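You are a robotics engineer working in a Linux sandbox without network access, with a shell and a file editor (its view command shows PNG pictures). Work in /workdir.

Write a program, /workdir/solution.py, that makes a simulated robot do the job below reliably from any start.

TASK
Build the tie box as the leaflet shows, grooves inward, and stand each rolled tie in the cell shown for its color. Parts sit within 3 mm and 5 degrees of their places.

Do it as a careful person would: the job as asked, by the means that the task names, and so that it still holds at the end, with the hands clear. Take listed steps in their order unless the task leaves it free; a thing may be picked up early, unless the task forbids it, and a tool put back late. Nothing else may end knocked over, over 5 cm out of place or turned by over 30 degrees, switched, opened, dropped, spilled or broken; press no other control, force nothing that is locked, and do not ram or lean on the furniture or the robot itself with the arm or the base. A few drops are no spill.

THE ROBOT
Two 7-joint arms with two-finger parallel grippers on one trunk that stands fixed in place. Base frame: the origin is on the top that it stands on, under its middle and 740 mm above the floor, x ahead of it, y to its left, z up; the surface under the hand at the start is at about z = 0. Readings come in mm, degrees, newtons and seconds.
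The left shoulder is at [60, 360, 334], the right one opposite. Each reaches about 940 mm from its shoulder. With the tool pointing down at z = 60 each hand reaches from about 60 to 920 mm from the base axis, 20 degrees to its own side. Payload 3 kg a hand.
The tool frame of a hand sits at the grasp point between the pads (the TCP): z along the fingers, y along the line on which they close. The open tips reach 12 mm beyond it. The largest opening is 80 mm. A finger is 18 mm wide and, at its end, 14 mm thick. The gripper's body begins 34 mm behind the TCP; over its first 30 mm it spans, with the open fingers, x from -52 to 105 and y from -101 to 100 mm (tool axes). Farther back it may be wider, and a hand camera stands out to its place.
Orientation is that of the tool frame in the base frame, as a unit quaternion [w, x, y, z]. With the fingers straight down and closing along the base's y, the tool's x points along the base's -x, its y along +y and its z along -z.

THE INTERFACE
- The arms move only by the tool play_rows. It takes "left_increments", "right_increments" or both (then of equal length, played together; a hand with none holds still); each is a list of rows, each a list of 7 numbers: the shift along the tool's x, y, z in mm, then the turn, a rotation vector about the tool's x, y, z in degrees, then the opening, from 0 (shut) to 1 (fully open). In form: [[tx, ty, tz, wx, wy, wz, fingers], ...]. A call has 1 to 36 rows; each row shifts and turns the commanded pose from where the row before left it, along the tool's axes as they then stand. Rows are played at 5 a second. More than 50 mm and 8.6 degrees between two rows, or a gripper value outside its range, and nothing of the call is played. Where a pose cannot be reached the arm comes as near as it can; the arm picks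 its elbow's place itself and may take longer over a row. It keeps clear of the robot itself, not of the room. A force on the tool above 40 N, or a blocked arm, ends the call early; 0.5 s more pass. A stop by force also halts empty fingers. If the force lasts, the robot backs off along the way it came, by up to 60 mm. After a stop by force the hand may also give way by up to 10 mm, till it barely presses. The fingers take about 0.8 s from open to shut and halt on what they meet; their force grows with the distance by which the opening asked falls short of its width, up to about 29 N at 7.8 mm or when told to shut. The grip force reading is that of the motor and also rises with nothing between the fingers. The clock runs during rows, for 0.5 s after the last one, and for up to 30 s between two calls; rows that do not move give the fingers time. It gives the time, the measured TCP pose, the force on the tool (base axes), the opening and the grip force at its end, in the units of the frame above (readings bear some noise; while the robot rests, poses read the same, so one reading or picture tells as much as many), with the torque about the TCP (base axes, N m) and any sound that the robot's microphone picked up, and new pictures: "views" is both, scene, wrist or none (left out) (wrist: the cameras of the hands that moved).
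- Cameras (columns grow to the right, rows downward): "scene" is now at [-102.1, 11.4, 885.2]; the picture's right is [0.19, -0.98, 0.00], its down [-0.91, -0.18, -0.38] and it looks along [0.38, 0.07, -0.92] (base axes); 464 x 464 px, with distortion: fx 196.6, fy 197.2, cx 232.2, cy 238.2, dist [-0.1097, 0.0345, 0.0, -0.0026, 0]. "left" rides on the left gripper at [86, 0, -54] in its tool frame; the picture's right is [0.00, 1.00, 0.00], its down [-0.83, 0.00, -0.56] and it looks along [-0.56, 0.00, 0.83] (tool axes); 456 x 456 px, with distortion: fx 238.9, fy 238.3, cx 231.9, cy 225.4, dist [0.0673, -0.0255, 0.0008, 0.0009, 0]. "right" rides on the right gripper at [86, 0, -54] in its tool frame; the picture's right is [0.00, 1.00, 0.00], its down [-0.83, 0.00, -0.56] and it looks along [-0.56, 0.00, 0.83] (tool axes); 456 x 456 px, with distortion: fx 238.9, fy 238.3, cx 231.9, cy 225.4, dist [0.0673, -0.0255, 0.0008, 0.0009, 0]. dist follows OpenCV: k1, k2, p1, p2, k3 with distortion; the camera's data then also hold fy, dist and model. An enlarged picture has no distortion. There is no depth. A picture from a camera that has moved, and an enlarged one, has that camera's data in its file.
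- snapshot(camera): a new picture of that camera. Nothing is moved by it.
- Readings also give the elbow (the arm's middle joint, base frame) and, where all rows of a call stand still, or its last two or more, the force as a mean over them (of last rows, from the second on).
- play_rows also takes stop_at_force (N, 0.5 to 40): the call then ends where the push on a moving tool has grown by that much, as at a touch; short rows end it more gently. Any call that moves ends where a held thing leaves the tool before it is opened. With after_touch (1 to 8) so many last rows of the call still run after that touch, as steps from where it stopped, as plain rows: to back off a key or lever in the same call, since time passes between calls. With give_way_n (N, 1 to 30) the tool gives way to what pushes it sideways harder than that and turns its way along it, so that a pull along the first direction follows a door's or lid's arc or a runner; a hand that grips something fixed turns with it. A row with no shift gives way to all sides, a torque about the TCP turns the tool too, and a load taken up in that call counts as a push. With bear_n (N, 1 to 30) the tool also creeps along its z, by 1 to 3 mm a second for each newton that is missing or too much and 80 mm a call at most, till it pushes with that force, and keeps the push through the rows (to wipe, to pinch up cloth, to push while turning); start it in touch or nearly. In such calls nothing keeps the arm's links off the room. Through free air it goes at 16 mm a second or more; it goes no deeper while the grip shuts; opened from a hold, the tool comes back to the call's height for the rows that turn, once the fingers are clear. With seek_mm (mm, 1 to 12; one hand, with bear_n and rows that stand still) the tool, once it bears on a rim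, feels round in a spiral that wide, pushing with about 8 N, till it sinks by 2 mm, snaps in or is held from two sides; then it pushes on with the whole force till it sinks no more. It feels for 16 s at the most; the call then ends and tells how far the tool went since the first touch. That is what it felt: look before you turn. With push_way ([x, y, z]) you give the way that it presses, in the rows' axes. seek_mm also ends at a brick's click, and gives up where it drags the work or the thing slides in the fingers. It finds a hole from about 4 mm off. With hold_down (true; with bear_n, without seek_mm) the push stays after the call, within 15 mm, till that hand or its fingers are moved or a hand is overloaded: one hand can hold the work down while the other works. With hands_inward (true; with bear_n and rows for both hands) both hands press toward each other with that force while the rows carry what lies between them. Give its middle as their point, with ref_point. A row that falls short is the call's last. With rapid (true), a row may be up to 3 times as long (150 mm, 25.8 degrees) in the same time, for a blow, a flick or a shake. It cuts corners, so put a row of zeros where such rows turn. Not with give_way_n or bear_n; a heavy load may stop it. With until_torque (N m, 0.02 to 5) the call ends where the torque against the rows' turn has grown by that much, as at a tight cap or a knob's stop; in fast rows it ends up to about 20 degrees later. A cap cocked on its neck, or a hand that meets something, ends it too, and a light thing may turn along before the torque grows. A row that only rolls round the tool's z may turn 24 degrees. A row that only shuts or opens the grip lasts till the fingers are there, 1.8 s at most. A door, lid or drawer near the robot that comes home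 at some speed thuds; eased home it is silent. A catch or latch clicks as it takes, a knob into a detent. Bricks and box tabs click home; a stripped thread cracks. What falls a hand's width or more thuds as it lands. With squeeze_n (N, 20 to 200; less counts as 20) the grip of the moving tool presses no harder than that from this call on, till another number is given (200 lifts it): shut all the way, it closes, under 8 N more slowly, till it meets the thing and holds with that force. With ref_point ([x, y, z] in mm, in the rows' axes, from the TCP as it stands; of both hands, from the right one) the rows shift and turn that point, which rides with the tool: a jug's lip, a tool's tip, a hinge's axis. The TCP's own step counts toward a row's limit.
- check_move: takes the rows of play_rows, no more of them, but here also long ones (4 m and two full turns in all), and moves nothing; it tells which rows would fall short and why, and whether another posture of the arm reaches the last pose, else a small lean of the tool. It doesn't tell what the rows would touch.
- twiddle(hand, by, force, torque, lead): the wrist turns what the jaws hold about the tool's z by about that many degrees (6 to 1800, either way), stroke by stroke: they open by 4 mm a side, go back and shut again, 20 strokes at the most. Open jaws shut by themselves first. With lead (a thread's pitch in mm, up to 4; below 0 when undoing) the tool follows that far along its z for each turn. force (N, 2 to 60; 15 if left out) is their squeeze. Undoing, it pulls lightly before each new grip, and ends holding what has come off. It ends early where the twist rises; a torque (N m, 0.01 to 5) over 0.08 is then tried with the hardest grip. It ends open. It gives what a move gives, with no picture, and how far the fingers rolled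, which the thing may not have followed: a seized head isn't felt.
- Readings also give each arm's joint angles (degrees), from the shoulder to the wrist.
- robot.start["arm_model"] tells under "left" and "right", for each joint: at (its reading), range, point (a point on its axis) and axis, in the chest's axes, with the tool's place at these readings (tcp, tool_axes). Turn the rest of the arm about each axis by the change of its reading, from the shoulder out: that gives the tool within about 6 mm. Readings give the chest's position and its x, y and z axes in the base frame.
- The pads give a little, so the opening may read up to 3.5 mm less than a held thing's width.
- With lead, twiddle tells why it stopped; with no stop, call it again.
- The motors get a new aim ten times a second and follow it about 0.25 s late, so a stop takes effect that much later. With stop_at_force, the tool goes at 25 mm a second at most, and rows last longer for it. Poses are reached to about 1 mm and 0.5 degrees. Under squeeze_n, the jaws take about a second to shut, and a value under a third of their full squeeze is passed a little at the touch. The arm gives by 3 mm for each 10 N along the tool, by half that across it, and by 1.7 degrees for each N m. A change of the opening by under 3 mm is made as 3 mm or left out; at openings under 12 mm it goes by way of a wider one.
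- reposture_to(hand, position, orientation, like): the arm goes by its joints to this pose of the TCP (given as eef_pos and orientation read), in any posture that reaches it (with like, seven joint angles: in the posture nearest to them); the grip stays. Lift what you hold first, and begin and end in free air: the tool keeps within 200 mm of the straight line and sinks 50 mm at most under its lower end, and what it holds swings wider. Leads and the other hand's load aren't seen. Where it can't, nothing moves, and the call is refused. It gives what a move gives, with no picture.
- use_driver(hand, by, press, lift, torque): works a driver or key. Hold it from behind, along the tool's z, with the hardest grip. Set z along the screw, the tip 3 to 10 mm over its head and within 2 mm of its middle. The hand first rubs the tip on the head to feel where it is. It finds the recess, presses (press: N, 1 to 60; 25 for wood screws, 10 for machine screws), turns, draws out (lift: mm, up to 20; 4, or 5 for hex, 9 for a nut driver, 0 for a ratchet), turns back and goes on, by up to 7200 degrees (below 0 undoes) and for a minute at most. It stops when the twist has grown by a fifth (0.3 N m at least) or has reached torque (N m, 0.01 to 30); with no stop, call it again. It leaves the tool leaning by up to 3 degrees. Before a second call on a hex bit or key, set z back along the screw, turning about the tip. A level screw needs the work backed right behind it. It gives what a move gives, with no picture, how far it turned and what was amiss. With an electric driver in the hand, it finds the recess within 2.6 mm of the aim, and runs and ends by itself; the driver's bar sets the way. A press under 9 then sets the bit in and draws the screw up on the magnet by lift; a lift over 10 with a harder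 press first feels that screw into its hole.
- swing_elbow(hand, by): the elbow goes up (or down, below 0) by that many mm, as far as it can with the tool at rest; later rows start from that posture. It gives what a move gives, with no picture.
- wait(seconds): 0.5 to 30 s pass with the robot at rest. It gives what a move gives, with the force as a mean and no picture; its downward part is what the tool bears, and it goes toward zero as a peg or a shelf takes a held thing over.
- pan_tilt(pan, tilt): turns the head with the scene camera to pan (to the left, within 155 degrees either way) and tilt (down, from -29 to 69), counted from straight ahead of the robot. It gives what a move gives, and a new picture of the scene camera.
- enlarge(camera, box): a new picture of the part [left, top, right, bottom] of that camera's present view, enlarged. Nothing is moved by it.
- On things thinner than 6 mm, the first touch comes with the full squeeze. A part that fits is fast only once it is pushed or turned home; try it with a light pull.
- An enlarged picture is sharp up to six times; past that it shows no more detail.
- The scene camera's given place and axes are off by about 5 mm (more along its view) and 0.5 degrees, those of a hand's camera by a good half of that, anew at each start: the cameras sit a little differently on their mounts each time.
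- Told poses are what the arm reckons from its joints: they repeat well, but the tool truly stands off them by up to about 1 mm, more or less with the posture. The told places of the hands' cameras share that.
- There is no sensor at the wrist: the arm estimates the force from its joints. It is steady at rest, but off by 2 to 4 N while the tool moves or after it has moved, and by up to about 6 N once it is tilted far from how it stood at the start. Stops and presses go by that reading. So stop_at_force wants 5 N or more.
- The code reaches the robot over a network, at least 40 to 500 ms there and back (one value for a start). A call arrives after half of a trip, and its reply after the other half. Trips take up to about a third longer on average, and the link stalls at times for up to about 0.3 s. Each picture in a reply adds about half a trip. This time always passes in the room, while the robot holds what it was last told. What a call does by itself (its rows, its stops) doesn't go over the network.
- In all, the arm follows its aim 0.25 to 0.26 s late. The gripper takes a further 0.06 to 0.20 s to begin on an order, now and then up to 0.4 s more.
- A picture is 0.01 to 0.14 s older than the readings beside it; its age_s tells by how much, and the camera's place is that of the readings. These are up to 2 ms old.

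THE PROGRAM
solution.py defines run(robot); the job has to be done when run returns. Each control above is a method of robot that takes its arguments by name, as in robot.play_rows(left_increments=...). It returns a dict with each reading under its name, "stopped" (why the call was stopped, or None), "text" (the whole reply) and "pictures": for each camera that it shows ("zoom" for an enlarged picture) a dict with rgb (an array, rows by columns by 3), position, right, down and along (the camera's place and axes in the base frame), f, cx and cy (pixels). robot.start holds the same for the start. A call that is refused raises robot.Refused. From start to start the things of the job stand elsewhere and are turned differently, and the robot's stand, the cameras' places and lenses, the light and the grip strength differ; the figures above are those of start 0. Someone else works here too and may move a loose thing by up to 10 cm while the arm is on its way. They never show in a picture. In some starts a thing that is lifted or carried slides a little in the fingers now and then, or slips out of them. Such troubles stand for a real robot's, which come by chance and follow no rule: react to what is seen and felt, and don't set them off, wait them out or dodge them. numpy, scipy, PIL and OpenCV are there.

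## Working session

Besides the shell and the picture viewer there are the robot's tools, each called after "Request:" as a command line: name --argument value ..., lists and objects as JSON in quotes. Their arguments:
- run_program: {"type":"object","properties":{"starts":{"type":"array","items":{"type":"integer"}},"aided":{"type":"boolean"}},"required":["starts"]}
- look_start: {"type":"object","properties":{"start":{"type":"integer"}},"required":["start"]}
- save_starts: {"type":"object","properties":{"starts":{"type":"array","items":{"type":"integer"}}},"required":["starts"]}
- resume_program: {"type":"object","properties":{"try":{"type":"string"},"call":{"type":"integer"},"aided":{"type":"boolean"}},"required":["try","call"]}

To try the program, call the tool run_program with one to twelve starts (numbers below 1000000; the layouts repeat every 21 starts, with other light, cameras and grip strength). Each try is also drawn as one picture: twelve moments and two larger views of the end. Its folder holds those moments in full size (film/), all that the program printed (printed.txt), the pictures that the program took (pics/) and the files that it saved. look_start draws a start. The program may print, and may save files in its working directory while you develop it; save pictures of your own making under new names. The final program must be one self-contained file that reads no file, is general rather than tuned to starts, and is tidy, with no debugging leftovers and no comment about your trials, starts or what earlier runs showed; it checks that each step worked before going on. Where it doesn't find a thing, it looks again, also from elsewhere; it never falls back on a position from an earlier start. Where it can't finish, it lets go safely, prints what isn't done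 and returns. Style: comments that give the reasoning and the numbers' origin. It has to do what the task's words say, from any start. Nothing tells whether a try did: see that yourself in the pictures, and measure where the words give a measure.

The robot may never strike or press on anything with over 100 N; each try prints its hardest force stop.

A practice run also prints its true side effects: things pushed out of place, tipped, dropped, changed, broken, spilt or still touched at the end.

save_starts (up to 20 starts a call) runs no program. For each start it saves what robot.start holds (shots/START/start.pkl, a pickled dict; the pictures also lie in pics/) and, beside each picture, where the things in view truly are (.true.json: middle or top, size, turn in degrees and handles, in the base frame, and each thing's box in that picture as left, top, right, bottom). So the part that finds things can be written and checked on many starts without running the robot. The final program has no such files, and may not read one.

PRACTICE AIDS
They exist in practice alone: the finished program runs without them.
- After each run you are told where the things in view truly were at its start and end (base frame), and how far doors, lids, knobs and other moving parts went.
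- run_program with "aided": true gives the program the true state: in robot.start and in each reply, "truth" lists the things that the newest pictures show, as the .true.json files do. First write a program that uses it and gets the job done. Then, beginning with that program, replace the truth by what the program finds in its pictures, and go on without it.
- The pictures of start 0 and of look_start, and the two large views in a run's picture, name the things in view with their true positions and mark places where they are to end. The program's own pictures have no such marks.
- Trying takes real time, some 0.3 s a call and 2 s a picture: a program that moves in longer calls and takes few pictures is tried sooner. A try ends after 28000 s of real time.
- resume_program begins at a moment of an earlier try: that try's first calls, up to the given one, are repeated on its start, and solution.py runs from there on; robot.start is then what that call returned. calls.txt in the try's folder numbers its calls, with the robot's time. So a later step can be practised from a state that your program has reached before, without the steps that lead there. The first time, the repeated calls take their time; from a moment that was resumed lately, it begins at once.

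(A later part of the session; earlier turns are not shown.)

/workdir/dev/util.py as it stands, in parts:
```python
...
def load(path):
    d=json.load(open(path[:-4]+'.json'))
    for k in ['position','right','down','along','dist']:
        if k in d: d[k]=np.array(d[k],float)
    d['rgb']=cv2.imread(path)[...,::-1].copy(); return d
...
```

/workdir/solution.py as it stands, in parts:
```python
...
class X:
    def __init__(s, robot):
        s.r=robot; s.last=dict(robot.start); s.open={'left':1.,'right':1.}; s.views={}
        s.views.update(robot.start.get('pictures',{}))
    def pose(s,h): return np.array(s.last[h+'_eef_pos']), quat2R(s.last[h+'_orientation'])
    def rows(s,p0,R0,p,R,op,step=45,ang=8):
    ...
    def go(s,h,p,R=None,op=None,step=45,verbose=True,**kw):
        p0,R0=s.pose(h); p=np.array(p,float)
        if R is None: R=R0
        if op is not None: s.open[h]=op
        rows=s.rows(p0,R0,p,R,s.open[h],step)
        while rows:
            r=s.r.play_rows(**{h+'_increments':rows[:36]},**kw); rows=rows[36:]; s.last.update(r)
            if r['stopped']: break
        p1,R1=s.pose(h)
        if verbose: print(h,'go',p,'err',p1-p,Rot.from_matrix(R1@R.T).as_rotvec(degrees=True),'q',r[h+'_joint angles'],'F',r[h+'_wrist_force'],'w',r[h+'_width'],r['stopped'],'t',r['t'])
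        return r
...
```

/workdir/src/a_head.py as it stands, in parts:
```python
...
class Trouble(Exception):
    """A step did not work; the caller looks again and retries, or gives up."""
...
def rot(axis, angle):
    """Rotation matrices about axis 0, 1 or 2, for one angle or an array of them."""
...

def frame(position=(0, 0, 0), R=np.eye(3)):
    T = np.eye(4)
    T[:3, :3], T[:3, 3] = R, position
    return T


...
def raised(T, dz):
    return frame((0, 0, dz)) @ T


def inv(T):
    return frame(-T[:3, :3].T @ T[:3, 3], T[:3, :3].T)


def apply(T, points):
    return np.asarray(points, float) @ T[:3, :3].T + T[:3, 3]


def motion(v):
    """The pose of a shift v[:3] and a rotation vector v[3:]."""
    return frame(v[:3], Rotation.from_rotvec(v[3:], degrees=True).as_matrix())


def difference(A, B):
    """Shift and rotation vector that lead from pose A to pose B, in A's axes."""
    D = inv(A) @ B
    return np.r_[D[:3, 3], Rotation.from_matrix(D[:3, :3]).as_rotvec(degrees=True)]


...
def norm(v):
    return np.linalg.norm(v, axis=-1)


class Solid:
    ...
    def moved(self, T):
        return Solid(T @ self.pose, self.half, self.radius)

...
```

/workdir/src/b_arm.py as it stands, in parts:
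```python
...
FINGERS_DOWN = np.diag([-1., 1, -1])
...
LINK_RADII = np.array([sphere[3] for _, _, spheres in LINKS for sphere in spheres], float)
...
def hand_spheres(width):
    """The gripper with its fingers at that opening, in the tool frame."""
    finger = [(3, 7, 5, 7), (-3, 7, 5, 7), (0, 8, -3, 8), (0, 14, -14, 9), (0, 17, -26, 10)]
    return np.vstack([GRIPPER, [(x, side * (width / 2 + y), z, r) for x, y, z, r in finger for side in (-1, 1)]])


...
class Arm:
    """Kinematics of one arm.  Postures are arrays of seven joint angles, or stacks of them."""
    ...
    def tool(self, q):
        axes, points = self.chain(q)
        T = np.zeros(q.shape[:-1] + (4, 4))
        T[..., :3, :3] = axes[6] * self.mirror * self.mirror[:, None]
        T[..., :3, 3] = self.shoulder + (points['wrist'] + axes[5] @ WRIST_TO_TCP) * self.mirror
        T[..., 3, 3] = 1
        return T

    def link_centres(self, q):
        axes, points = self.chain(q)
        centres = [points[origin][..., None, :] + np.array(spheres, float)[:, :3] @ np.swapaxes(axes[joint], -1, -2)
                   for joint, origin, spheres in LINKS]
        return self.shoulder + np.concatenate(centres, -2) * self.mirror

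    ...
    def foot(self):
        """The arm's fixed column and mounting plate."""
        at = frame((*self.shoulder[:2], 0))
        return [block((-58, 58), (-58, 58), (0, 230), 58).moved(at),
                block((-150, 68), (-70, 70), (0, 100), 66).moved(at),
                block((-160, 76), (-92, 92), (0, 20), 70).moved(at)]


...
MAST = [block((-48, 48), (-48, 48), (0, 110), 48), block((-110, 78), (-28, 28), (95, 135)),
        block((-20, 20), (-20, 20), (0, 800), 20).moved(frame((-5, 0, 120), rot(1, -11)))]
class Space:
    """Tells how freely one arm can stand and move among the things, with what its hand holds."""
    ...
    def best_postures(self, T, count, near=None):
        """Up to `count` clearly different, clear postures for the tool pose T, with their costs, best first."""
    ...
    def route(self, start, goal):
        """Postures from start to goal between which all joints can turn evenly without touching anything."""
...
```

View /workdir/tmp/a.png

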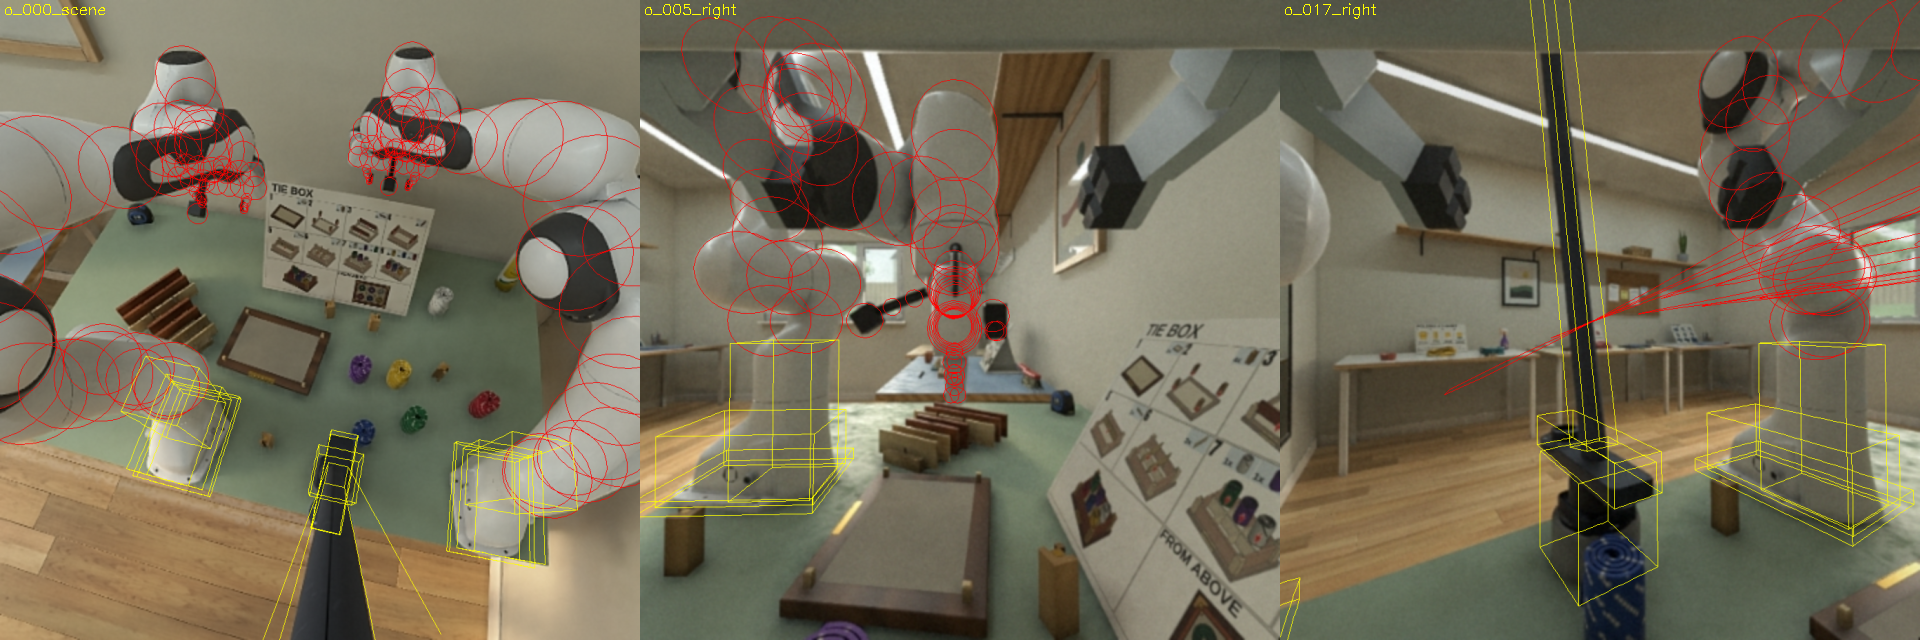

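```bash
cd /workdir; cat > tmp/t.py <<'E'
exec(open('src/a_head.py').read()+open('src/b_arm.py').read())
import pickle,time
np.set_printoptions(precision=2,suppress=True,linewidth=150)
for s in range(0,20,3):
    d=pickle.load(open(f'shots/{s}/start.pkl','rb'))
    for h in ('left','right'):
        p=d['pictures'][h]; C=frame(p['position'],np.c_[p['right'],p['down'],p['along']])
        q=d[h+'_orientation']; T=frame(d[h+'_eef_pos'],Rotation.from_quat(q,scalar_first=True).as_matrix())
        M=inv(T)@C; print(s,h,M[:3,3],difference(frame(R=rot(1,-34)@np.array([[0,-1,0],[1,0,0],[0,0,1]])),frame(R=M[:3,:3]))[3:],p['f'],p['cx'],p['cy'],p['dist'],p['rgb'].shape, d['arm_model'][h]['point'][0])
E
python3 tmp/t.py
cat > src/c_hand.py <<'E'


# ---------------------------------------------------------------------------------------------- cameras and hands

class Picture:
    """An undistorted picture with the pose of the camera that took it."""

    def __init__(self, data, correction=np.eye(4)):
        self.rgb = np.asarray(data['rgb'], np.float32)
        self.f, self.centre = data['f'], np.array([data['cx'], data['cy']])
        self.told = frame(data['position'], Rotation.from_matrix(np.c_[data['right'], data['down'], data['along']]).as_matrix())
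        self.pose = self.told @ correction

    @property
    def eye(self):
        return self.pose[:3, 3]

    def pixels(self, points):
        p = (points - self.eye) @ self.pose[:3, :3]
        return self.centre + self.f * p[..., :2] / np.maximum(p[..., 2:], 1)

    def on_level(self, pixels, z):
        """The points at height z that the pixels show."""
        xy = (np.asarray(pixels, float) - self.centre) / self.f
        rays = xy @ self.pose[:3, :2].T + self.pose[:3, 2]
        return self.eye + rays * (z - self.eye[2]) / np.minimum(rays[..., 2:], -1e-3)

    def inside(self, pixels, border=2):
        return ((pixels > border) & (pixels < np.array(self.rgb.shape[1::-1]) - 1 - border)).all(-1)

    @staticmethod
    def sample(image, pixels):
        """The image's values at an array of pixels of any shape."""
        flat = pixels.reshape(-1, 2).astype(np.float32)
        rows = np.resize(flat, (len(flat) // 4096 + 1, 4096 if len(flat) >= 4096 else len(flat), 2))
        values = cv2.remap(image, rows, None, cv2.INTER_LINEAR, borderMode=cv2.BORDER_REPLICATE)
        return values.reshape(-1, *image.shape[2:])[:len(flat)].reshape(pixels.shape[:-1] + image.shape[2:])


class Camera:
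    """Takes enlarged pictures, which are sharper than the whole view and free of distortion."""

    def __init__(self, robot, name):
        self.robot, self.name = robot, name
        self.view = Picture(robot.start['pictures'][name])
        self.lens = robot.start['pictures'][name].get('dist', np.zeros(5))
        self.correction = np.eye(4)    # from the told pose of the camera to its true one

    def shoot(self, points=None, told=None):
        """A picture of the smallest square that holds the points; `told` is the camera's pose if it has moved."""
        size = len(self.view.rgb)
        low, side = np.zeros(2), size
        if told is not None:
            self.view.told = told
        if points is not None:
            self.view.pose = self.view.told @ self.correction
            xy = np.clip((self.view.pixels(np.asarray(points, float)) - self.view.centre) / self.view.f, -1.3, 1.3)
            r2 = (xy ** 2).sum(-1, keepdims=True)
            uv = np.clip(self.view.centre + self.view.f * xy * (1 + self.lens[0] * r2 + self.lens[1] * r2 ** 2), 0, size)
            side = np.clip(np.ptp(uv, axis=0).max() + 6, size / 6, size)    # nothing is gained beyond six times
            low = np.clip((uv.min(0) + uv.max(0) - side) / 2, 0, size - side)
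        box = [int(v) for v in (*low, *(np.floor(low) + int(side)))]
        return Picture(self.robot.enlarge(camera=self.name, box=box)['pictures']['zoom'], self.correction)


class Hand:
    """One arm with its gripper and camera.  Keeps track of the commanded pose, from which all rows count."""

    def __init__(self, robot, name):
        self.robot, self.name = robot, name
        self.arm = Arm(name, robot.start)
        self.camera = Camera(robot, name)
        self.read(robot.start)
        self.aim = self.pose
        self.opening = 80
        self.mount = inv(self.pose) @ self.camera.view.told

    def read(self, reply):
        w, *xyz = reply[self.name + '_orientation']
        self.pose = frame(reply[self.name + '_eef_pos'], Rotation.from_quat([*xyz, w]).as_matrix())
        self.q = np.array(reply[self.name + '_joint angles'])
        self.width = reply[self.name + '_width']
        self.force = np.array(reply[self.name + '_wrist_force'])
        self.stopped = reply['stopped']

    def spheres(self):
        hand = hand_spheres(self.width)
        return np.vstack([np.c_[self.arm.link_centres(self.q), LINK_RADII], np.c_[apply(self.pose, hand[:, :3]), hand[:, 3]]])

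    def shoot(self, points=None):
        return self.camera.shoot(points, self.pose @ self.mount)

    def rows(self, poses, step):
        """Rows that lead in straight lines through the poses, at most `step` mm each."""
        rows, at = [], self.aim
        for goal in poses:
            v, start = difference(at, goal), at
            count = int(max(norm(v[:3]) / step, norm(v[3:]) / min(8, step / 3), 0)) + 1
            for i in range(1, count + 1):
                to = start @ motion(v * i / count)
                rows.append([*map(float, difference(at, to)), self.opening / 80])
                at = to
        return rows

    def move(self, *poses, step=30, **options):
        """Goes through the poses; False if something stopped the hand or it fell short."""
        rows = self.rows(poses, step)
        self.aim = poses[-1]
        for first in range(0, len(rows), 36):
            reply = self.robot.play_rows(**{self.name + '_increments': rows[first:first + 36]}, **options)
            self.read(reply)
            if self.stopped or 'short' in reply['text']:
                self.aim = self.pose
                return False
        return True

    def grip(self, opening):
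        self.opening = float(np.clip(opening, 0, 80))
        self.move(self.aim, self.aim)

    def reposture(self, q):
        """Turns the joints evenly to q, in parts short enough for the robot to take the direct way."""
        for part in np.linspace(self.q, q, int(np.abs(q - self.q).max() / 70) + 2)[1:]:
            T = self.arm.tool(part)
            x, y, z, w = Rotation.from_matrix(T[:3, :3]).as_quat()
            try:
                self.read(self.robot.reposture_to(hand=self.name, position=T[:3, 3].tolist(),
                                                  orientation=[float(v) for v in (w, x, y, z)], like=part.tolist()))
            except self.robot.Refused as refusal:
                raise Trouble(f'the {self.name} arm cannot go there: {refusal}') from None
            self.aim = self.pose if self.stopped else T
            if self.stopped:
                raise Trouble(f'the {self.name} arm was stopped: {self.stopped}')
E
cat src/a_head.py src/b_arm.py src/c_hand.py > solution.py; cat >> solution.py <<'E'
def run(robot):
    hands=[Hand(robot,n) for n in ('left','right')]
    for h in hands:
        T=h.pose.copy(); T[2,3]=max(T[2,3],390); T[0,3]=min(T[0,3],T[0,3]*.5+280)
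        h.move(raised(h.pose,40),T,step=45)
    for h,o in (hands,hands[::-1]):
        sp=Space(h.arm,[],MAST+o.arm.foot(),o.spheres(),80)
        q=sp.best_postures(frame((430,h.arm.side*400,410),FINGERS_DOWN),1)[0][1]
        for w in sp.route(h.q,q): h.reposture(w)
        print(h.name,h.q)
    cam=Camera(robot,'scene')
    for y in (-380,70,500):
        cam.shoot([[x,y+dy,z] for x in (-60,600) for dy in (-270,270) for z in (0,75)])
    robot.snapshot(camera='scene')
E
```

```text
0 left [ 85.8   0.3 -53.7] [-0.08  0.04 -0.07] 238.9 231.9 225.4 [ 0.07 -0.03  0.    0.    0.  ] (456, 456, 3) [60.0, 360.0, 0.0]
0 right [ 86.71   0.5  -53.53] [-0.15  0.04 -0.03] 238.9 231.9 225.4 [ 0.07 -0.03  0.    0.    0.  ] (456, 456, 3) [60.0, -360.0, 0.0]
3 left [ 86.5   0.1 -53.9] [-0.24  0.03  0.04] 238.9 231.9 225.4 [ 0.07 -0.03  0.    0.    0.  ] (456, 456, 3) [60.0, 360.0, 0.0]
3 right [ 86.2  -1.  -53.6] [-0.24  0.04  0.07] 238.9 231.9 225.4 [ 0.07 -0.03  0.    0.    0.  ] (456, 456, 3) [60.0, -360.0, 0.0]
6 left [ 85.9   0.1 -53.8] [-0.18  0.   -0.03] 238.9 231.9 225.4 [ 0.07 -0.03  0.    0.    0.  ] (456, 456, 3) [60.0, 360.0, 0.0]
6 right [ 86.7   1.1 -53.7] [-0.21  0.03 -0.04] 238.9 231.9 225.4 [ 0.07 -0.03  0.    0.    0.  ] (456, 456, 3) [60.0, -360.0, 0.0]
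9 left [ 86.4   0.1 -53.6] [-0.14 -0.01 -0.09] 238.9 231.9 225.4 [ 0.07 -0.03  0.    0.    0.  ] (456, 456, 3) [60.0, 360.0, 0.0]
9 right [ 87.4   -0.33 -53.3 ] [-0.15 -0.06 -0.04] 238.9 231.9 225.4 [ 0.07 -0.03  0.    0.    0.  ] (456, 456, 3) [60.0, -360.0, 0.0]
12 left [ 86.01  -0.07 -53.73] [-0.12 -0.04 -0.02] 238.9 231.9 225.4 [ 0.07 -0.03  0.    0.    0.  ] (456, 456, 3) [60.0, 360.0, 0.0]
12 right [ 86.5   1.  -53.3] [-0.16 -0.09 -0.01] 238.9 231.9 225.4 [ 0.07 -0.03  0.    0.    0.  ] (456, 456, 3) [60.0, -360.0, 0.0]
15 left [ 86.     0.41 -53.8 ] [-0.21 -0.17  0.04] 238.9 231.9 225.4 [ 0.07 -0.03  0.    0.    0.  ] (456, 456, 3) [60.0, 360.0, 0.0]
15 right [ 86.9   0.7 -53.4] [-0.21 -0.09  0.05] 238.9 231.9 225.4 [ 0.07 -0.03  0.    0.    0.  ] (456, 456, 3) [60.0, -360.0, 0.0]
18 left [ 86.4   0.1 -53.9] [-0.06  0.02 -0.01] 238.9 231.9 225.4 [ 0.07 -0.03  0.    0.    0.  ] (456, 456, 3) [60.0, 360.0, 0.0]
18 right [ 86.2   -0.93 -53.8 ] [-0.15  0.07 -0.05] 238.9 231.9 225.4 [ 0.07 -0.03  0.    0.    0.  ] (456, 456, 3) [60.0, -360.0, 0.0]
```

Request:
run_program --starts '[0,1,2,3,4,5,6,7,8,9]'

```text
start 0: the program ran to its end; ended at 7 s after 8 calls; force stops 0; side effects: none; picture: runs/008_start0/film.png
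truly, at the start (base frame, mm): tie box base middle [250.0, 160.0, 16.0], turned -88.0 degrees; corner post middle [451.0, -249.0, 30.0], turned 171.0 degrees; corner post middle [42.0, 163.0, 30.0], turned -38.0 degrees; corner post middle [506.0, -265.0, 30.0], turned 143.0 degrees; corner post middle [431.0, -12.0, 30.0], turned 69.0 degrees; long wall middle [268.0, 572.0, 33.0], turned 24.0 degrees; long wall middle [283.0, 539.0, 33.0], turned 24.0 degrees; long divider middle [298.0, 506.0, 31.0], turned 24.0 degrees; short wall middle [312.0, 474.0, 33.0], turned 24.0 degrees; short wall middle [327.0, 441.0, 33.0], turned 24.0 degrees; cross divider middle [342.0, 408.0, 31.0], turned 24.0 degrees; cross divider middle [357.0, 375.0, 31.0], turned 24.0 degrees; red silk tie middle [372.0, -37.0, 38.0], turned -178.0 degrees; blue silk tie middle [214.0, -342.0, 38.0], turned 130.0 degrees; yellow silk tie middle [200.0, -96.0, 38.0], turned 9.0 degrees; green silk tie middle [351.0, -130.0, 38.0], turned 119.0 degrees
truly, at the end (base frame, mm): tie box base middle [250.0, 160.0, 16.0], turned -88.0 degrees; corner post middle [451.0, -249.0, 30.0], turned 171.0 degrees; corner post middle [42.0, 163.0, 30.0], turned -38.0 degrees; corner post middle [506.0, -265.0, 30.0], turned 143.0 degrees; corner post middle [431.0, -12.0, 30.0], turned 69.0 degrees; long wall middle [268.0, 572.0, 33.0], turned 24.0 degrees; long wall middle [283.0, 539.0, 33.0], turned 24.0 degrees; long divider middle [298.0, 506.0, 31.0], turned 24.0 degrees; short wall middle [312.0, 474.0, 33.0], turned 24.0 degrees; short wall middle [327.0, 441.0, 33.0], turned 24.0 degrees; cross divider middle [342.0, 408.0, 31.0], turned 24.0 degrees; cross divider middle [357.0, 375.0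, 31.0], turned 24.0 degrees; red silk tie middle [372.0, -37.0, 38.0], turned -178.0 degrees; blue silk tie middle [214.0, -342.0, 38.0], turned 130.0 degrees; yellow silk tie middle [200.0, -96.0, 38.0], turned 9.0 degrees; green silk tie middle [351.0, -130.0, 38.0], turned 119.0 degrees
left [ -4.  -34.   -1.8 139.7  -1.   74.2  -5.2]
right [ -3.6 -34.   -2.2 139.8  -1.1  74.2  -5.2]

start 1: the program ran to its end; ended at 6 s after 8 calls; force stops 0; side effects: none; picture: runs/008_start1/film.png
truly, at the start (base frame, mm): tie box base middle [248.0, 124.0, 16.0], turned -113.0 degrees; corner post middle [271.0, -78.0, 30.0], turned -92.0 degrees; corner post middle [399.0, -108.0, 30.0], turned -172.0 degrees; corner post middle [94.0, -98.0, 30.0], turned 119.0 degrees; corner post middle [231.0, -146.0, 30.0], turned -16.0 degrees; long wall middle [276.0, 550.0, 33.0], turned -9.0 degrees; long wall middle [271.0, 515.0, 33.0], turned -9.0 degrees; long divider middle [265.0, 479.0, 31.0], turned -9.0 degrees; short wall middle [259.0, 444.0, 33.0], turned -9.0 degrees; short wall middle [254.0, 408.0, 33.0], turned -9.0 degrees; cross divider middle [248.0, 372.0, 31.0], turned -9.0 degrees; cross divider middle [242.0, 337.0, 31.0], turned -9.0 degrees; red silk tie middle [515.0, -304.0, 38.0], turned -62.0 degrees; blue silk tie middle [261.0, -331.0, 38.0], turned -110.0 degrees; yellow silk tie middle [415.0, -275.0, 38.0], turned 18.0 degrees; green silk tie middle [444.0, -43.0, 38.0], turned -171.0 degrees
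truly, at the end (base frame, mm): tie box base middle [248.0, 124.0, 16.0], turned -113.0 degrees; corner post middle [271.0, -78.0, 30.0], turned -92.0 degrees; corner post middle [399.0, -108.0, 30.0], turned -172.0 degrees; corner post middle [94.0, -98.0, 30.0], turned 119.0 degrees; corner post middle [231.0, -146.0, 30.0], turned -16.0 degrees; long wall middle [276.0, 550.0, 33.0], turned -9.0 degrees; long wall middle [271.0, 515.0, 33.0], turned -9.0 degrees; long divider middle [265.0, 479.0, 31.0], turned -9.0 degrees; short wall middle [259.0, 444.0, 33.0], turned -9.0 degrees; short wall middle [254.0, 408.0, 33.0], turned -9.0 degrees; cross divider middle [248.0, 372.0, 31.0], turned -9.0 degrees; cross divider middle [242.0, 337.0, 31.0], turned -9.0 degrees; red silk tie middle [515.0, -304.0, 38.0], turned -62.0 degrees; blue silk tie middle [261.0, -331.0, 38.0], turned -110.0 degrees; yellow silk tie middle [415.0, -275.0, 38.0], turned 18.0 degrees; green silk tie middle [444.0, -43.0, 38.0], turned -171.0 degrees
left [ -3.3 -34.   -2.4 139.8  -1.5  74.1  -5. ]
right [ -3.3 -33.9  -2.3 139.8  -1.3  74.2  -4.7]

start 2: the program ran to its end; ended at 8 s after 8 calls; force stops 0; side effects: none; picture: runs/008_start2/film.png
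truly, at the start (base frame, mm): tie box base middle [281.0, 215.0, 16.0], turned -97.0 degrees; corner post middle [419.0, 96.0, 30.0], turned 21.0 degrees; corner post middle [44.0, 165.0, 30.0], turned 89.0 degrees; corner post middle [301.0, -216.0, 30.0], turned 149.0 degrees; corner post middle [405.0, -29.0, 30.0], turned -80.0 degrees; long wall middle [360.0, 601.0, 33.0], turned -34.0 degrees; long wall middle [340.0, 571.0, 33.0], turned -34.0 degrees; long divider middle [320.0, 541.0, 31.0], turned -34.0 degrees; short wall middle [299.0, 511.0, 33.0], turned -34.0 degrees; short wall middle [279.0, 481.0, 33.0], turned -34.0 degrees; cross divider middle [259.0, 452.0, 31.0], turned -34.0 degrees; cross divider middle [239.0, 422.0, 31.0], turned -34.0 degrees; red silk tie middle [234.0, -325.0, 38.0], turned 16.0 degrees; blue silk tie middle [104.0, -47.0, 38.0], turned -120.0 degrees; yellow silk tie middle [268.0, -111.0, 38.0], turned -99.0 degrees; green silk tie middle [161.0, -160.0, 38.0], turned -88.0 degrees
truly, at the end (base frame, mm): tie box base middle [281.0, 215.0, 16.0], turned -97.0 degrees; corner post middle [419.0, 96.0, 30.0], turned 21.0 degrees; corner post middle [44.0, 165.0, 30.0], turned 89.0 degrees; corner post middle [301.0, -216.0, 30.0], turned 149.0 degrees; corner post middle [405.0, -29.0, 30.0], turned -80.0 degrees; long wall middle [360.0, 601.0, 33.0], turned -34.0 degrees; long wall middle [340.0, 571.0, 33.0], turned -34.0 degrees; long divider middle [320.0, 541.0, 31.0], turned -34.0 degrees; short wall middle [299.0, 511.0, 33.0], turned -34.0 degrees; short wall middle [279.0, 481.0, 33.0], turned -34.0 degrees; cross divider middle [259.0, 452.0, 31.0], turned -34.0 degrees; cross divider middle [239.0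, 422.0, 31.0], turned -34.0 degrees; red silk tie middle [234.0, -325.0, 38.0], turned 16.0 degrees; blue silk tie middle [104.0, -47.0, 38.0], turned -120.0 degrees; yellow silk tie middle [268.0, -111.0, 38.0], turned -99.0 degrees; green silk tie middle [161.0, -160.0, 38.0], turned -88.0 degrees
left [ -3.3 -34.   -2.5 139.8  -1.2  74.2  -4.9]
right [ -3.4 -33.9  -2.3 139.6  -1.4  74.4  -5.1]

start 3: the program ran to its end; ended at 6 s after 8 calls; force stops 0; side effects: none; picture: runs/008_start3/film.png
truly, at the start (base frame, mm): tie box base middle [301.0, 207.0, 16.0], turned -93.0 degrees; corner post middle [436.0, -73.0, 30.0], turned -50.0 degrees; corner post middle [442.0, 67.0, 30.0], turned 140.0 degrees; corner post middle [410.0, -194.0, 30.0], turned 65.0 degrees; corner post middle [45.0, -80.0, 30.0], turned -57.0 degrees; long wall middle [201.0, 629.0, 33.0], turned 21.0 degrees; long wall middle [214.0, 596.0, 33.0], turned 21.0 degrees; long divider middle [226.0, 562.0, 31.0], turned 21.0 degrees; short wall middle [239.0, 528.0, 33.0], turned 21.0 degrees; short wall middle [252.0, 494.0, 33.0], turned 21.0 degrees; cross divider middle [264.0, 461.0, 31.0], turned 21.0 degrees; cross divider middle [277.0, 427.0, 31.0], turned 21.0 degrees; red silk tie middle [267.0, -266.0, 38.0], turned -169.0 degrees; blue silk tie middle [113.0, 238.0, 38.0], turned 173.0 degrees; yellow silk tie middle [508.0, -152.0, 38.0], turned -142.0 degrees; green silk tie middle [137.0, -31.0, 38.0], turned 176.0 degrees
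truly, at the end (base frame, mm): tie box base middle [301.0, 207.0, 16.0], turned -93.0 degrees; corner post middle [436.0, -73.0, 30.0], turned -50.0 degrees; corner post middle [442.0, 67.0, 30.0], turned 140.0 degrees; corner post middle [410.0, -194.0, 30.0], turned 65.0 degrees; corner post middle [45.0, -80.0, 30.0], turned -57.0 degrees; long wall middle [201.0, 629.0, 33.0], turned 21.0 degrees; long wall middle [214.0, 596.0, 33.0], turned 21.0 degrees; long divider middle [226.0, 562.0, 31.0], turned 21.0 degrees; short wall middle [239.0, 528.0, 33.0], turned 21.0 degrees; short wall middle [252.0, 494.0, 33.0], turned 21.0 degrees; cross divider middle [264.0, 461.0, 31.0], turned 21.0 degrees; cross divider middle [277.0, 427.0, 31.0], turned 21.0 degrees; red silk tie middle [267.0, -266.0, 38.0], turned -169.0 degrees; blue silk tie middle [113.0, 238.0, 38.0], turned 173.0 degrees; yellow silk tie middle [508.0, -152.0, 38.0], turned -142.0 degrees; green silk tie middle [137.0, -31.0, 38.0], turned 176.0 degrees
left [ -3.7 -33.9  -1.9 139.8  -1.3  74.1  -4.9]
right [ -3.5 -34.   -2.1 139.7  -1.4  74.3  -4.9]

start 4: the program ran to its end; ended at 9 s after 8 calls; force stops 0; side effects: none; picture: runs/008_start4/film.png
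truly, at the start (base frame, mm): tie box base middle [318.0, 212.0, 16.0], turned -88.0 degrees; corner post middle [407.0, -114.0, 30.0], turned -167.0 degrees; corner post middle [272.0, -42.0, 30.0], turned -171.0 degrees; corner post middle [213.0, -21.0, 30.0], turned -129.0 degrees; corner post middle [101.0, 155.0, 30.0], turned 9.0 degrees; long wall middle [263.0, 585.0, 33.0], turned 33.0 degrees; long wall middle [282.0, 555.0, 33.0], turned 33.0 degrees; long divider middle [302.0, 525.0, 31.0], turned 33.0 degrees; short wall middle [322.0, 495.0, 33.0], turned 33.0 degrees; short wall middle [342.0, 464.0, 33.0], turned 33.0 degrees; cross divider middle [361.0, 434.0, 31.0], turned 33.0 degrees; cross divider middle [381.0, 404.0, 31.0], turned 33.0 degrees; red silk tie middle [346.0, -48.0, 38.0], turned 69.0 degrees; blue silk tie middle [308.0, -141.0, 38.0], turned 153.0 degrees; yellow silk tie middle [539.0, 13.0, 38.0], turned -39.0 degrees; green silk tie middle [200.0, -255.0, 38.0], turned 132.0 degrees
truly, at the end (base frame, mm): tie box base middle [318.0, 212.0, 16.0], turned -88.0 degrees; corner post middle [407.0, -114.0, 30.0], turned -167.0 degrees; corner post middle [272.0, -42.0, 30.0], turned -171.0 degrees; corner post middle [213.0, -21.0, 30.0], turned -129.0 degrees; corner post middle [101.0, 155.0, 30.0], turned 9.0 degrees; long wall middle [263.0, 585.0, 33.0], turned 33.0 degrees; long wall middle [282.0, 555.0, 33.0], turned 33.0 degrees; long divider middle [302.0, 525.0, 31.0], turned 33.0 degrees; short wall middle [322.0, 495.0, 33.0], turned 33.0 degrees; short wall middle [342.0, 464.0, 33.0], turned 33.0 degrees; cross divider middle [361.0, 434.0, 31.0], turned 33.0 degrees; cross divider middle [381.0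, 404.0, 31.0], turned 33.0 degrees; red silk tie middle [346.0, -48.0, 38.0], turned 69.0 degrees; blue silk tie middle [308.0, -141.0, 38.0], turned 153.0 degrees; yellow silk tie middle [539.0, 13.0, 38.0], turned -39.0 degrees; green silk tie middle [200.0, -255.0, 38.0], turned 132.0 degrees
left [ -3.8 -34.1  -2.  139.8  -1.2  74.4  -5.1]
right [ -3.3 -33.8  -2.2 139.6  -1.5  74.2  -4.9]

start 5: the program ran to its end; ended at 10 s after 8 calls; force stops 0; side effects: none; picture: runs/008_start5/film.png
truly, at the start (base frame, mm): tie box base middle [280.0, -91.0, 16.0], turned 88.0 degrees; corner post middle [358.0, -259.0, 30.0], turned -169.0 degrees; corner post middle [372.0, -596.0, 30.0], turned 54.0 degrees; corner post middle [197.0, -294.0, 30.0], turned 174.0 degrees; long wall middle [363.0, 317.0, 33.0], turned 1.0 degrees; long wall middle [363.0, 281.0, 33.0], turned 1.0 degrees; long divider middle [364.0, 245.0, 31.0], turned 1.0 degrees; short wall middle [364.0, 209.0, 33.0], turned 1.0 degrees; short wall middle [364.0, 173.0, 33.0], turned 1.0 degrees; cross divider middle [365.0, 137.0, 31.0], turned 1.0 degrees; cross divider middle [365.0, 101.0, 31.0], turned 1.0 degrees; red silk tie middle [338.0, -430.0, 38.0], turned 62.0 degrees; blue silk tie middle [310.0, -527.0, 38.0], turned 180.0 degrees; yellow silk tie middle [200.0, -385.0, 38.0], turned -105.0 degrees; green silk tie middle [514.0, -392.0, 38.0], turned -153.0 degrees; purple silk tie middle [32.0, -196.0, 38.0], turned -142.0 degrees
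truly, at the end (base frame, mm): tie box base middle [280.0, -91.0, 16.0], turned 88.0 degrees; corner post middle [358.0, -259.0, 30.0], turned -169.0 degrees; corner post middle [372.0, -596.0, 30.0], turned 54.0 degrees; corner post middle [197.0, -294.0, 30.0], turned 174.0 degrees; long wall middle [363.0, 317.0, 33.0], turned 1.0 degrees; long wall middle [363.0, 281.0, 33.0], turned 1.0 degrees; long divider middle [364.0, 245.0, 31.0], turned 1.0 degrees; short wall middle [364.0, 209.0, 33.0], turned 1.0 degrees; short wall middle [364.0, 173.0, 33.0], turned 1.0 degrees; cross divider middle [365.0, 137.0, 31.0], turned 1.0 degrees; cross divider middle [365.0, 101.0, 31.0], turned 1.0 degrees; red silk tie middle [338.0, -430.0, 38.0], turned 62.0 degrees; blue silk tie middle [310.0, -527.0, 38.0], turned 180.0 degrees; green silk tie middle [514.0, -392.0, 38.0], turned -153.0 degrees; purple silk tie middle [32.0, -196.0, 38.0], turned -142.0 degrees; lid middle [640.0, -700.0, 190.0], turned -90.0 degrees
left [ -3.4 -33.9  -2.2 139.8  -1.4  74.3  -5. ]
right [ -3.5 -33.8  -2.2 139.6  -1.3  74.3  -5. ]

start 6: the program ran to its end; ended at 14 s after 9 calls; force stops 0; side effects: none; picture: runs/008_start6/film.png
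truly, at the start (base frame, mm): tie box base middle [304.0, 212.0, 16.0], turned -87.0 degrees; corner post middle [211.0, -11.0, 30.0], turned 21.0 degrees; corner post middle [340.0, -161.0, 30.0], turned -55.0 degrees; corner post middle [523.0, -200.0, 30.0], turned -52.0 degrees; corner post middle [175.0, 145.0, 30.0], turned 31.0 degrees; long wall middle [254.0, 629.0, 33.0], turned 8.0 degrees; long wall middle [259.0, 594.0, 33.0], turned 8.0 degrees; long divider middle [264.0, 558.0, 31.0], turned 8.0 degrees; short wall middle [269.0, 522.0, 33.0], turned 8.0 degrees; short wall middle [275.0, 487.0, 33.0], turned 8.0 degrees; cross divider middle [280.0, 451.0, 31.0], turned 8.0 degrees; cross divider middle [285.0, 416.0, 31.0], turned 8.0 degrees; red silk tie middle [233.0, -163.0, 38.0], turned -165.0 degrees; blue silk tie middle [55.0, 205.0, 38.0], turned -150.0 degrees; yellow silk tie middle [195.0, -293.0, 38.0], turned 56.0 degrees; green silk tie middle [65.0, -122.0, 38.0], turned 121.0 degrees
truly, at the end (base frame, mm): tie box base middle [304.0, 212.0, 16.0], turned -87.0 degrees; corner post middle [211.0, -11.0, 30.0], turned 21.0 degrees; corner post middle [340.0, -161.0, 30.0], turned -55.0 degrees; corner post middle [523.0, -200.0, 30.0], turned -52.0 degrees; corner post middle [175.0, 145.0, 30.0], turned 31.0 degrees; long wall middle [254.0, 629.0, 33.0], turned 8.0 degrees; long wall middle [259.0, 594.0, 33.0], turned 8.0 degrees; long divider middle [264.0, 558.0, 31.0], turned 8.0 degrees; short wall middle [269.0, 522.0, 33.0], turned 8.0 degrees; short wall middle [275.0, 487.0, 33.0], turned 8.0 degrees; cross divider middle [280.0, 451.0, 31.0], turned 8.0 degrees; cross divider middle [285.0, 416.0, 31.0],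 turned 8.0 degrees; red silk tie middle [233.0, -163.0, 38.0], turned -165.0 degrees; blue silk tie middle [55.0, 205.0, 38.0], turned -150.0 degrees; yellow silk tie middle [195.0, -293.0, 38.0], turned 56.0 degrees; green silk tie middle [65.0, -122.0, 38.0], turned 121.0 degrees
left [ -3.5 -34.   -2.1 139.8  -1.4  74.1  -4.9]
right [ -3.3 -33.7  -2.3 139.5  -1.3  74.4  -5.1]

start 7: the program ran to its end; ended at 9 s after 9 calls; force stops 0; side effects: none; picture: runs/008_start7/film.png
truly, at the start (base frame, mm): tie box base middle [254.0, 289.0, 16.0], turned -78.0 degrees; corner post middle [184.0, 95.0, 30.0], turned -39.0 degrees; corner post middle [184.0, 21.0, 30.0], turned 171.0 degrees; corner post middle [286.0, -144.0, 30.0], turned 84.0 degrees; corner post middle [160.0, -93.0, 30.0], turned -109.0 degrees; long wall middle [144.0, 681.0, 33.0], turned 34.0 degrees; long wall middle [164.0, 651.0, 33.0], turned 34.0 degrees; long divider middle [184.0, 622.0, 31.0], turned 34.0 degrees; short wall middle [205.0, 592.0, 33.0], turned 34.0 degrees; short wall middle [225.0, 562.0, 33.0], turned 34.0 degrees; cross divider middle [245.0, 532.0, 31.0], turned 34.0 degrees; cross divider middle [265.0, 503.0, 31.0], turned 34.0 degrees; red silk tie middle [247.0, -31.0, 38.0], turned -110.0 degrees; blue silk tie middle [341.0, 32.0, 38.0], turned 159.0 degrees; yellow silk tie middle [424.0, -79.0, 38.0], turned 74.0 degrees; green silk tie middle [255.0, -267.0, 38.0], turned -157.0 degrees
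truly, at the end (base frame, mm): tie box base middle [254.0, 289.0, 16.0], turned -78.0 degrees; corner post middle [184.0, 95.0, 30.0], turned -39.0 degrees; corner post middle [184.0, 21.0, 30.0], turned 171.0 degrees; corner post middle [286.0, -144.0, 30.0], turned 84.0 degrees; corner post middle [160.0, -93.0, 30.0], turned -109.0 degrees; long wall middle [144.0, 681.0, 33.0], turned 34.0 degrees; long wall middle [164.0, 651.0, 33.0], turned 34.0 degrees; long divider middle [184.0, 622.0, 31.0], turned 34.0 degrees; short wall middle [205.0, 592.0, 33.0], turned 34.0 degrees; short wall middle [225.0, 562.0, 33.0], turned 34.0 degrees; cross divider middle [245.0, 532.0, 31.0], turned 34.0 degrees; cross divider middle [265.0, 503.0, 31.0], turned 34.0 degrees; red silk tie middle [247.0, -31.0, 38.0], turned -110.0 degrees; blue silk tie middle [341.0, 32.0, 38.0], turned 159.0 degrees; yellow silk tie middle [424.0, -79.0, 38.0], turned 74.0 degrees; green silk tie middle [255.0, -267.0, 38.0], turned -157.0 degrees
left [ -3.7 -33.9  -1.9 139.7  -1.3  74.3  -5.1]
right [ -3.1 -33.8  -2.5 139.6  -1.5  74.4  -4.8]

start 8: the program ran to its end; ended at 6 s after 8 calls; force stops 0; side effects: none; picture: runs/008_start8/film.png
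truly, at the start (base frame, mm): tie box base middle [269.0, 156.0, 16.0], turned 175.0 degrees; corner post middle [433.0, -232.0, 30.0], turned -118.0 degrees; corner post middle [297.0, -1.0, 30.0], turned 159.0 degrees; corner post middle [119.0, 22.0, 30.0], turned 17.0 degrees; corner post middle [288.0, -392.0, 30.0], turned 43.0 degrees; long wall middle [424.0, 529.0, 33.0], turned -20.0 degrees; long wall middle [412.0, 495.0, 33.0], turned -20.0 degrees; long divider middle [400.0, 461.0, 31.0], turned -20.0 degrees; short wall middle [387.0, 427.0, 33.0], turned -20.0 degrees; short wall middle [375.0, 393.0, 33.0], turned -20.0 degrees; cross divider middle [363.0, 359.0, 31.0], turned -20.0 degrees; cross divider middle [351.0, 325.0, 31.0], turned -20.0 degrees; red silk tie middle [198.0, 6.0, 38.0], turned -172.0 degrees; blue silk tie middle [280.0, -144.0, 38.0], turned -106.0 degrees; yellow silk tie middle [498.0, -324.0, 38.0], turned 97.0 degrees; green silk tie middle [48.0, -224.0, 38.0], turned 170.0 degrees
truly, at the end (base frame, mm): tie box base middle [269.0, 156.0, 16.0], turned 175.0 degrees; corner post middle [433.0, -232.0, 30.0], turned -118.0 degrees; corner post middle [297.0, -1.0, 30.0], turned 159.0 degrees; corner post middle [119.0, 22.0, 30.0], turned 17.0 degrees; corner post middle [288.0, -392.0, 30.0], turned 43.0 degrees; long wall middle [424.0, 529.0, 33.0], turned -20.0 degrees; long wall middle [412.0, 495.0, 33.0], turned -20.0 degrees; long divider middle [400.0, 461.0, 31.0], turned -20.0 degrees; short wall middle [387.0, 427.0, 33.0], turned -20.0 degrees; short wall middle [375.0, 393.0, 33.0], turned -20.0 degrees; cross divider middle [363.0, 359.0, 31.0], turned -20.0 degrees; cross divider middle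 [351.0, 325.0, 31.0], turned -20.0 degrees; red silk tie middle [198.0, 6.0, 38.0], turned -172.0 degrees; blue silk tie middle [280.0, -144.0, 38.0], turned -106.0 degrees; yellow silk tie middle [498.0, -324.0, 38.0], turned 97.0 degrees; green silk tie middle [48.0, -224.0, 38.0], turned 170.0 degrees
left [ -2.4 -34.   -3.2 139.7  -1.8  74.3  -4.5]
right [ -3.4 -33.9  -2.3 139.7  -1.4  74.2  -4.9]

start 9: the program ran to its end; ended at 9 s after 8 calls; force stops 0; side effects: none; picture: runs/008_start9/film.png
truly, at the start (base frame, mm): tie box base middle [302.0, 27.0, 16.0], turned 5.0 degrees; corner post middle [435.0, -203.0, 30.0], turned 166.0 degrees; corner post middle [348.0, -307.0, 30.0], turned 1.0 degrees; corner post middle [234.0, -122.0, 30.0], turned -108.0 degrees; long wall middle [301.0, 388.0, 33.0], turned -25.0 degrees; long wall middle [286.0, 355.0, 33.0], turned -25.0 degrees; long divider middle [271.0, 322.0, 31.0], turned -25.0 degrees; short wall middle [256.0, 290.0, 33.0], turned -25.0 degrees; short wall middle [241.0, 257.0, 33.0], turned -25.0 degrees; cross divider middle [226.0, 224.0, 31.0], turned -25.0 degrees; cross divider middle [211.0, 191.0, 31.0], turned -25.0 degrees; red silk tie middle [497.0, -274.0, 38.0], turned 8.0 degrees; blue silk tie middle [346.0, -156.0, 38.0], turned 148.0 degrees; yellow silk tie middle [280.0, -338.0, 38.0], turned 2.0 degrees; green silk tie middle [479.0, -379.0, 38.0], turned 98.0 degrees; purple silk tie middle [51.0, -164.0, 38.0], turned -15.0 degrees
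truly, at the end (base frame, mm): tie box base middle [302.0, 27.0, 16.0], turned 5.0 degrees; corner post middle [435.0, -203.0, 30.0], turned 166.0 degrees; corner post middle [348.0, -307.0, 30.0], turned 1.0 degrees; corner post middle [234.0, -122.0, 30.0], turned -108.0 degrees; long wall middle [301.0, 388.0, 33.0], turned -25.0 degrees; long wall middle [286.0, 355.0, 33.0], turned -25.0 degrees; long divider middle [271.0, 322.0, 31.0], turned -25.0 degrees; short wall middle [256.0, 290.0, 33.0], turned -25.0 degrees; short wall middle [241.0, 257.0, 33.0], turned -25.0 degrees; cross divider middle [226.0, 224.0, 31.0], turned -25.0 degrees; cross divider middle [211.0, 191.0, 31.0], turned -25.0 degrees; red silk tie middle [497.0, -274.0, 38.0], turned 8.0 degrees; blue silk tie middle [346.0, -156.0, 38.0], turned 148.0 degrees; yellow silk tie middle [280.0, -338.0, 38.0], turned 2.0 degrees; green silk tie middle [479.0, -379.0, 38.0], turned 98.0 degrees; purple silk tie middle [51.0, -164.0, 38.0], turned -15.0 degrees
left [ -3.6 -33.9  -2.1 139.7  -1.2  74.3  -5.1]
right [ -3.2 -33.9  -2.5 139.7  -1.3  74.3  -4.9]
```

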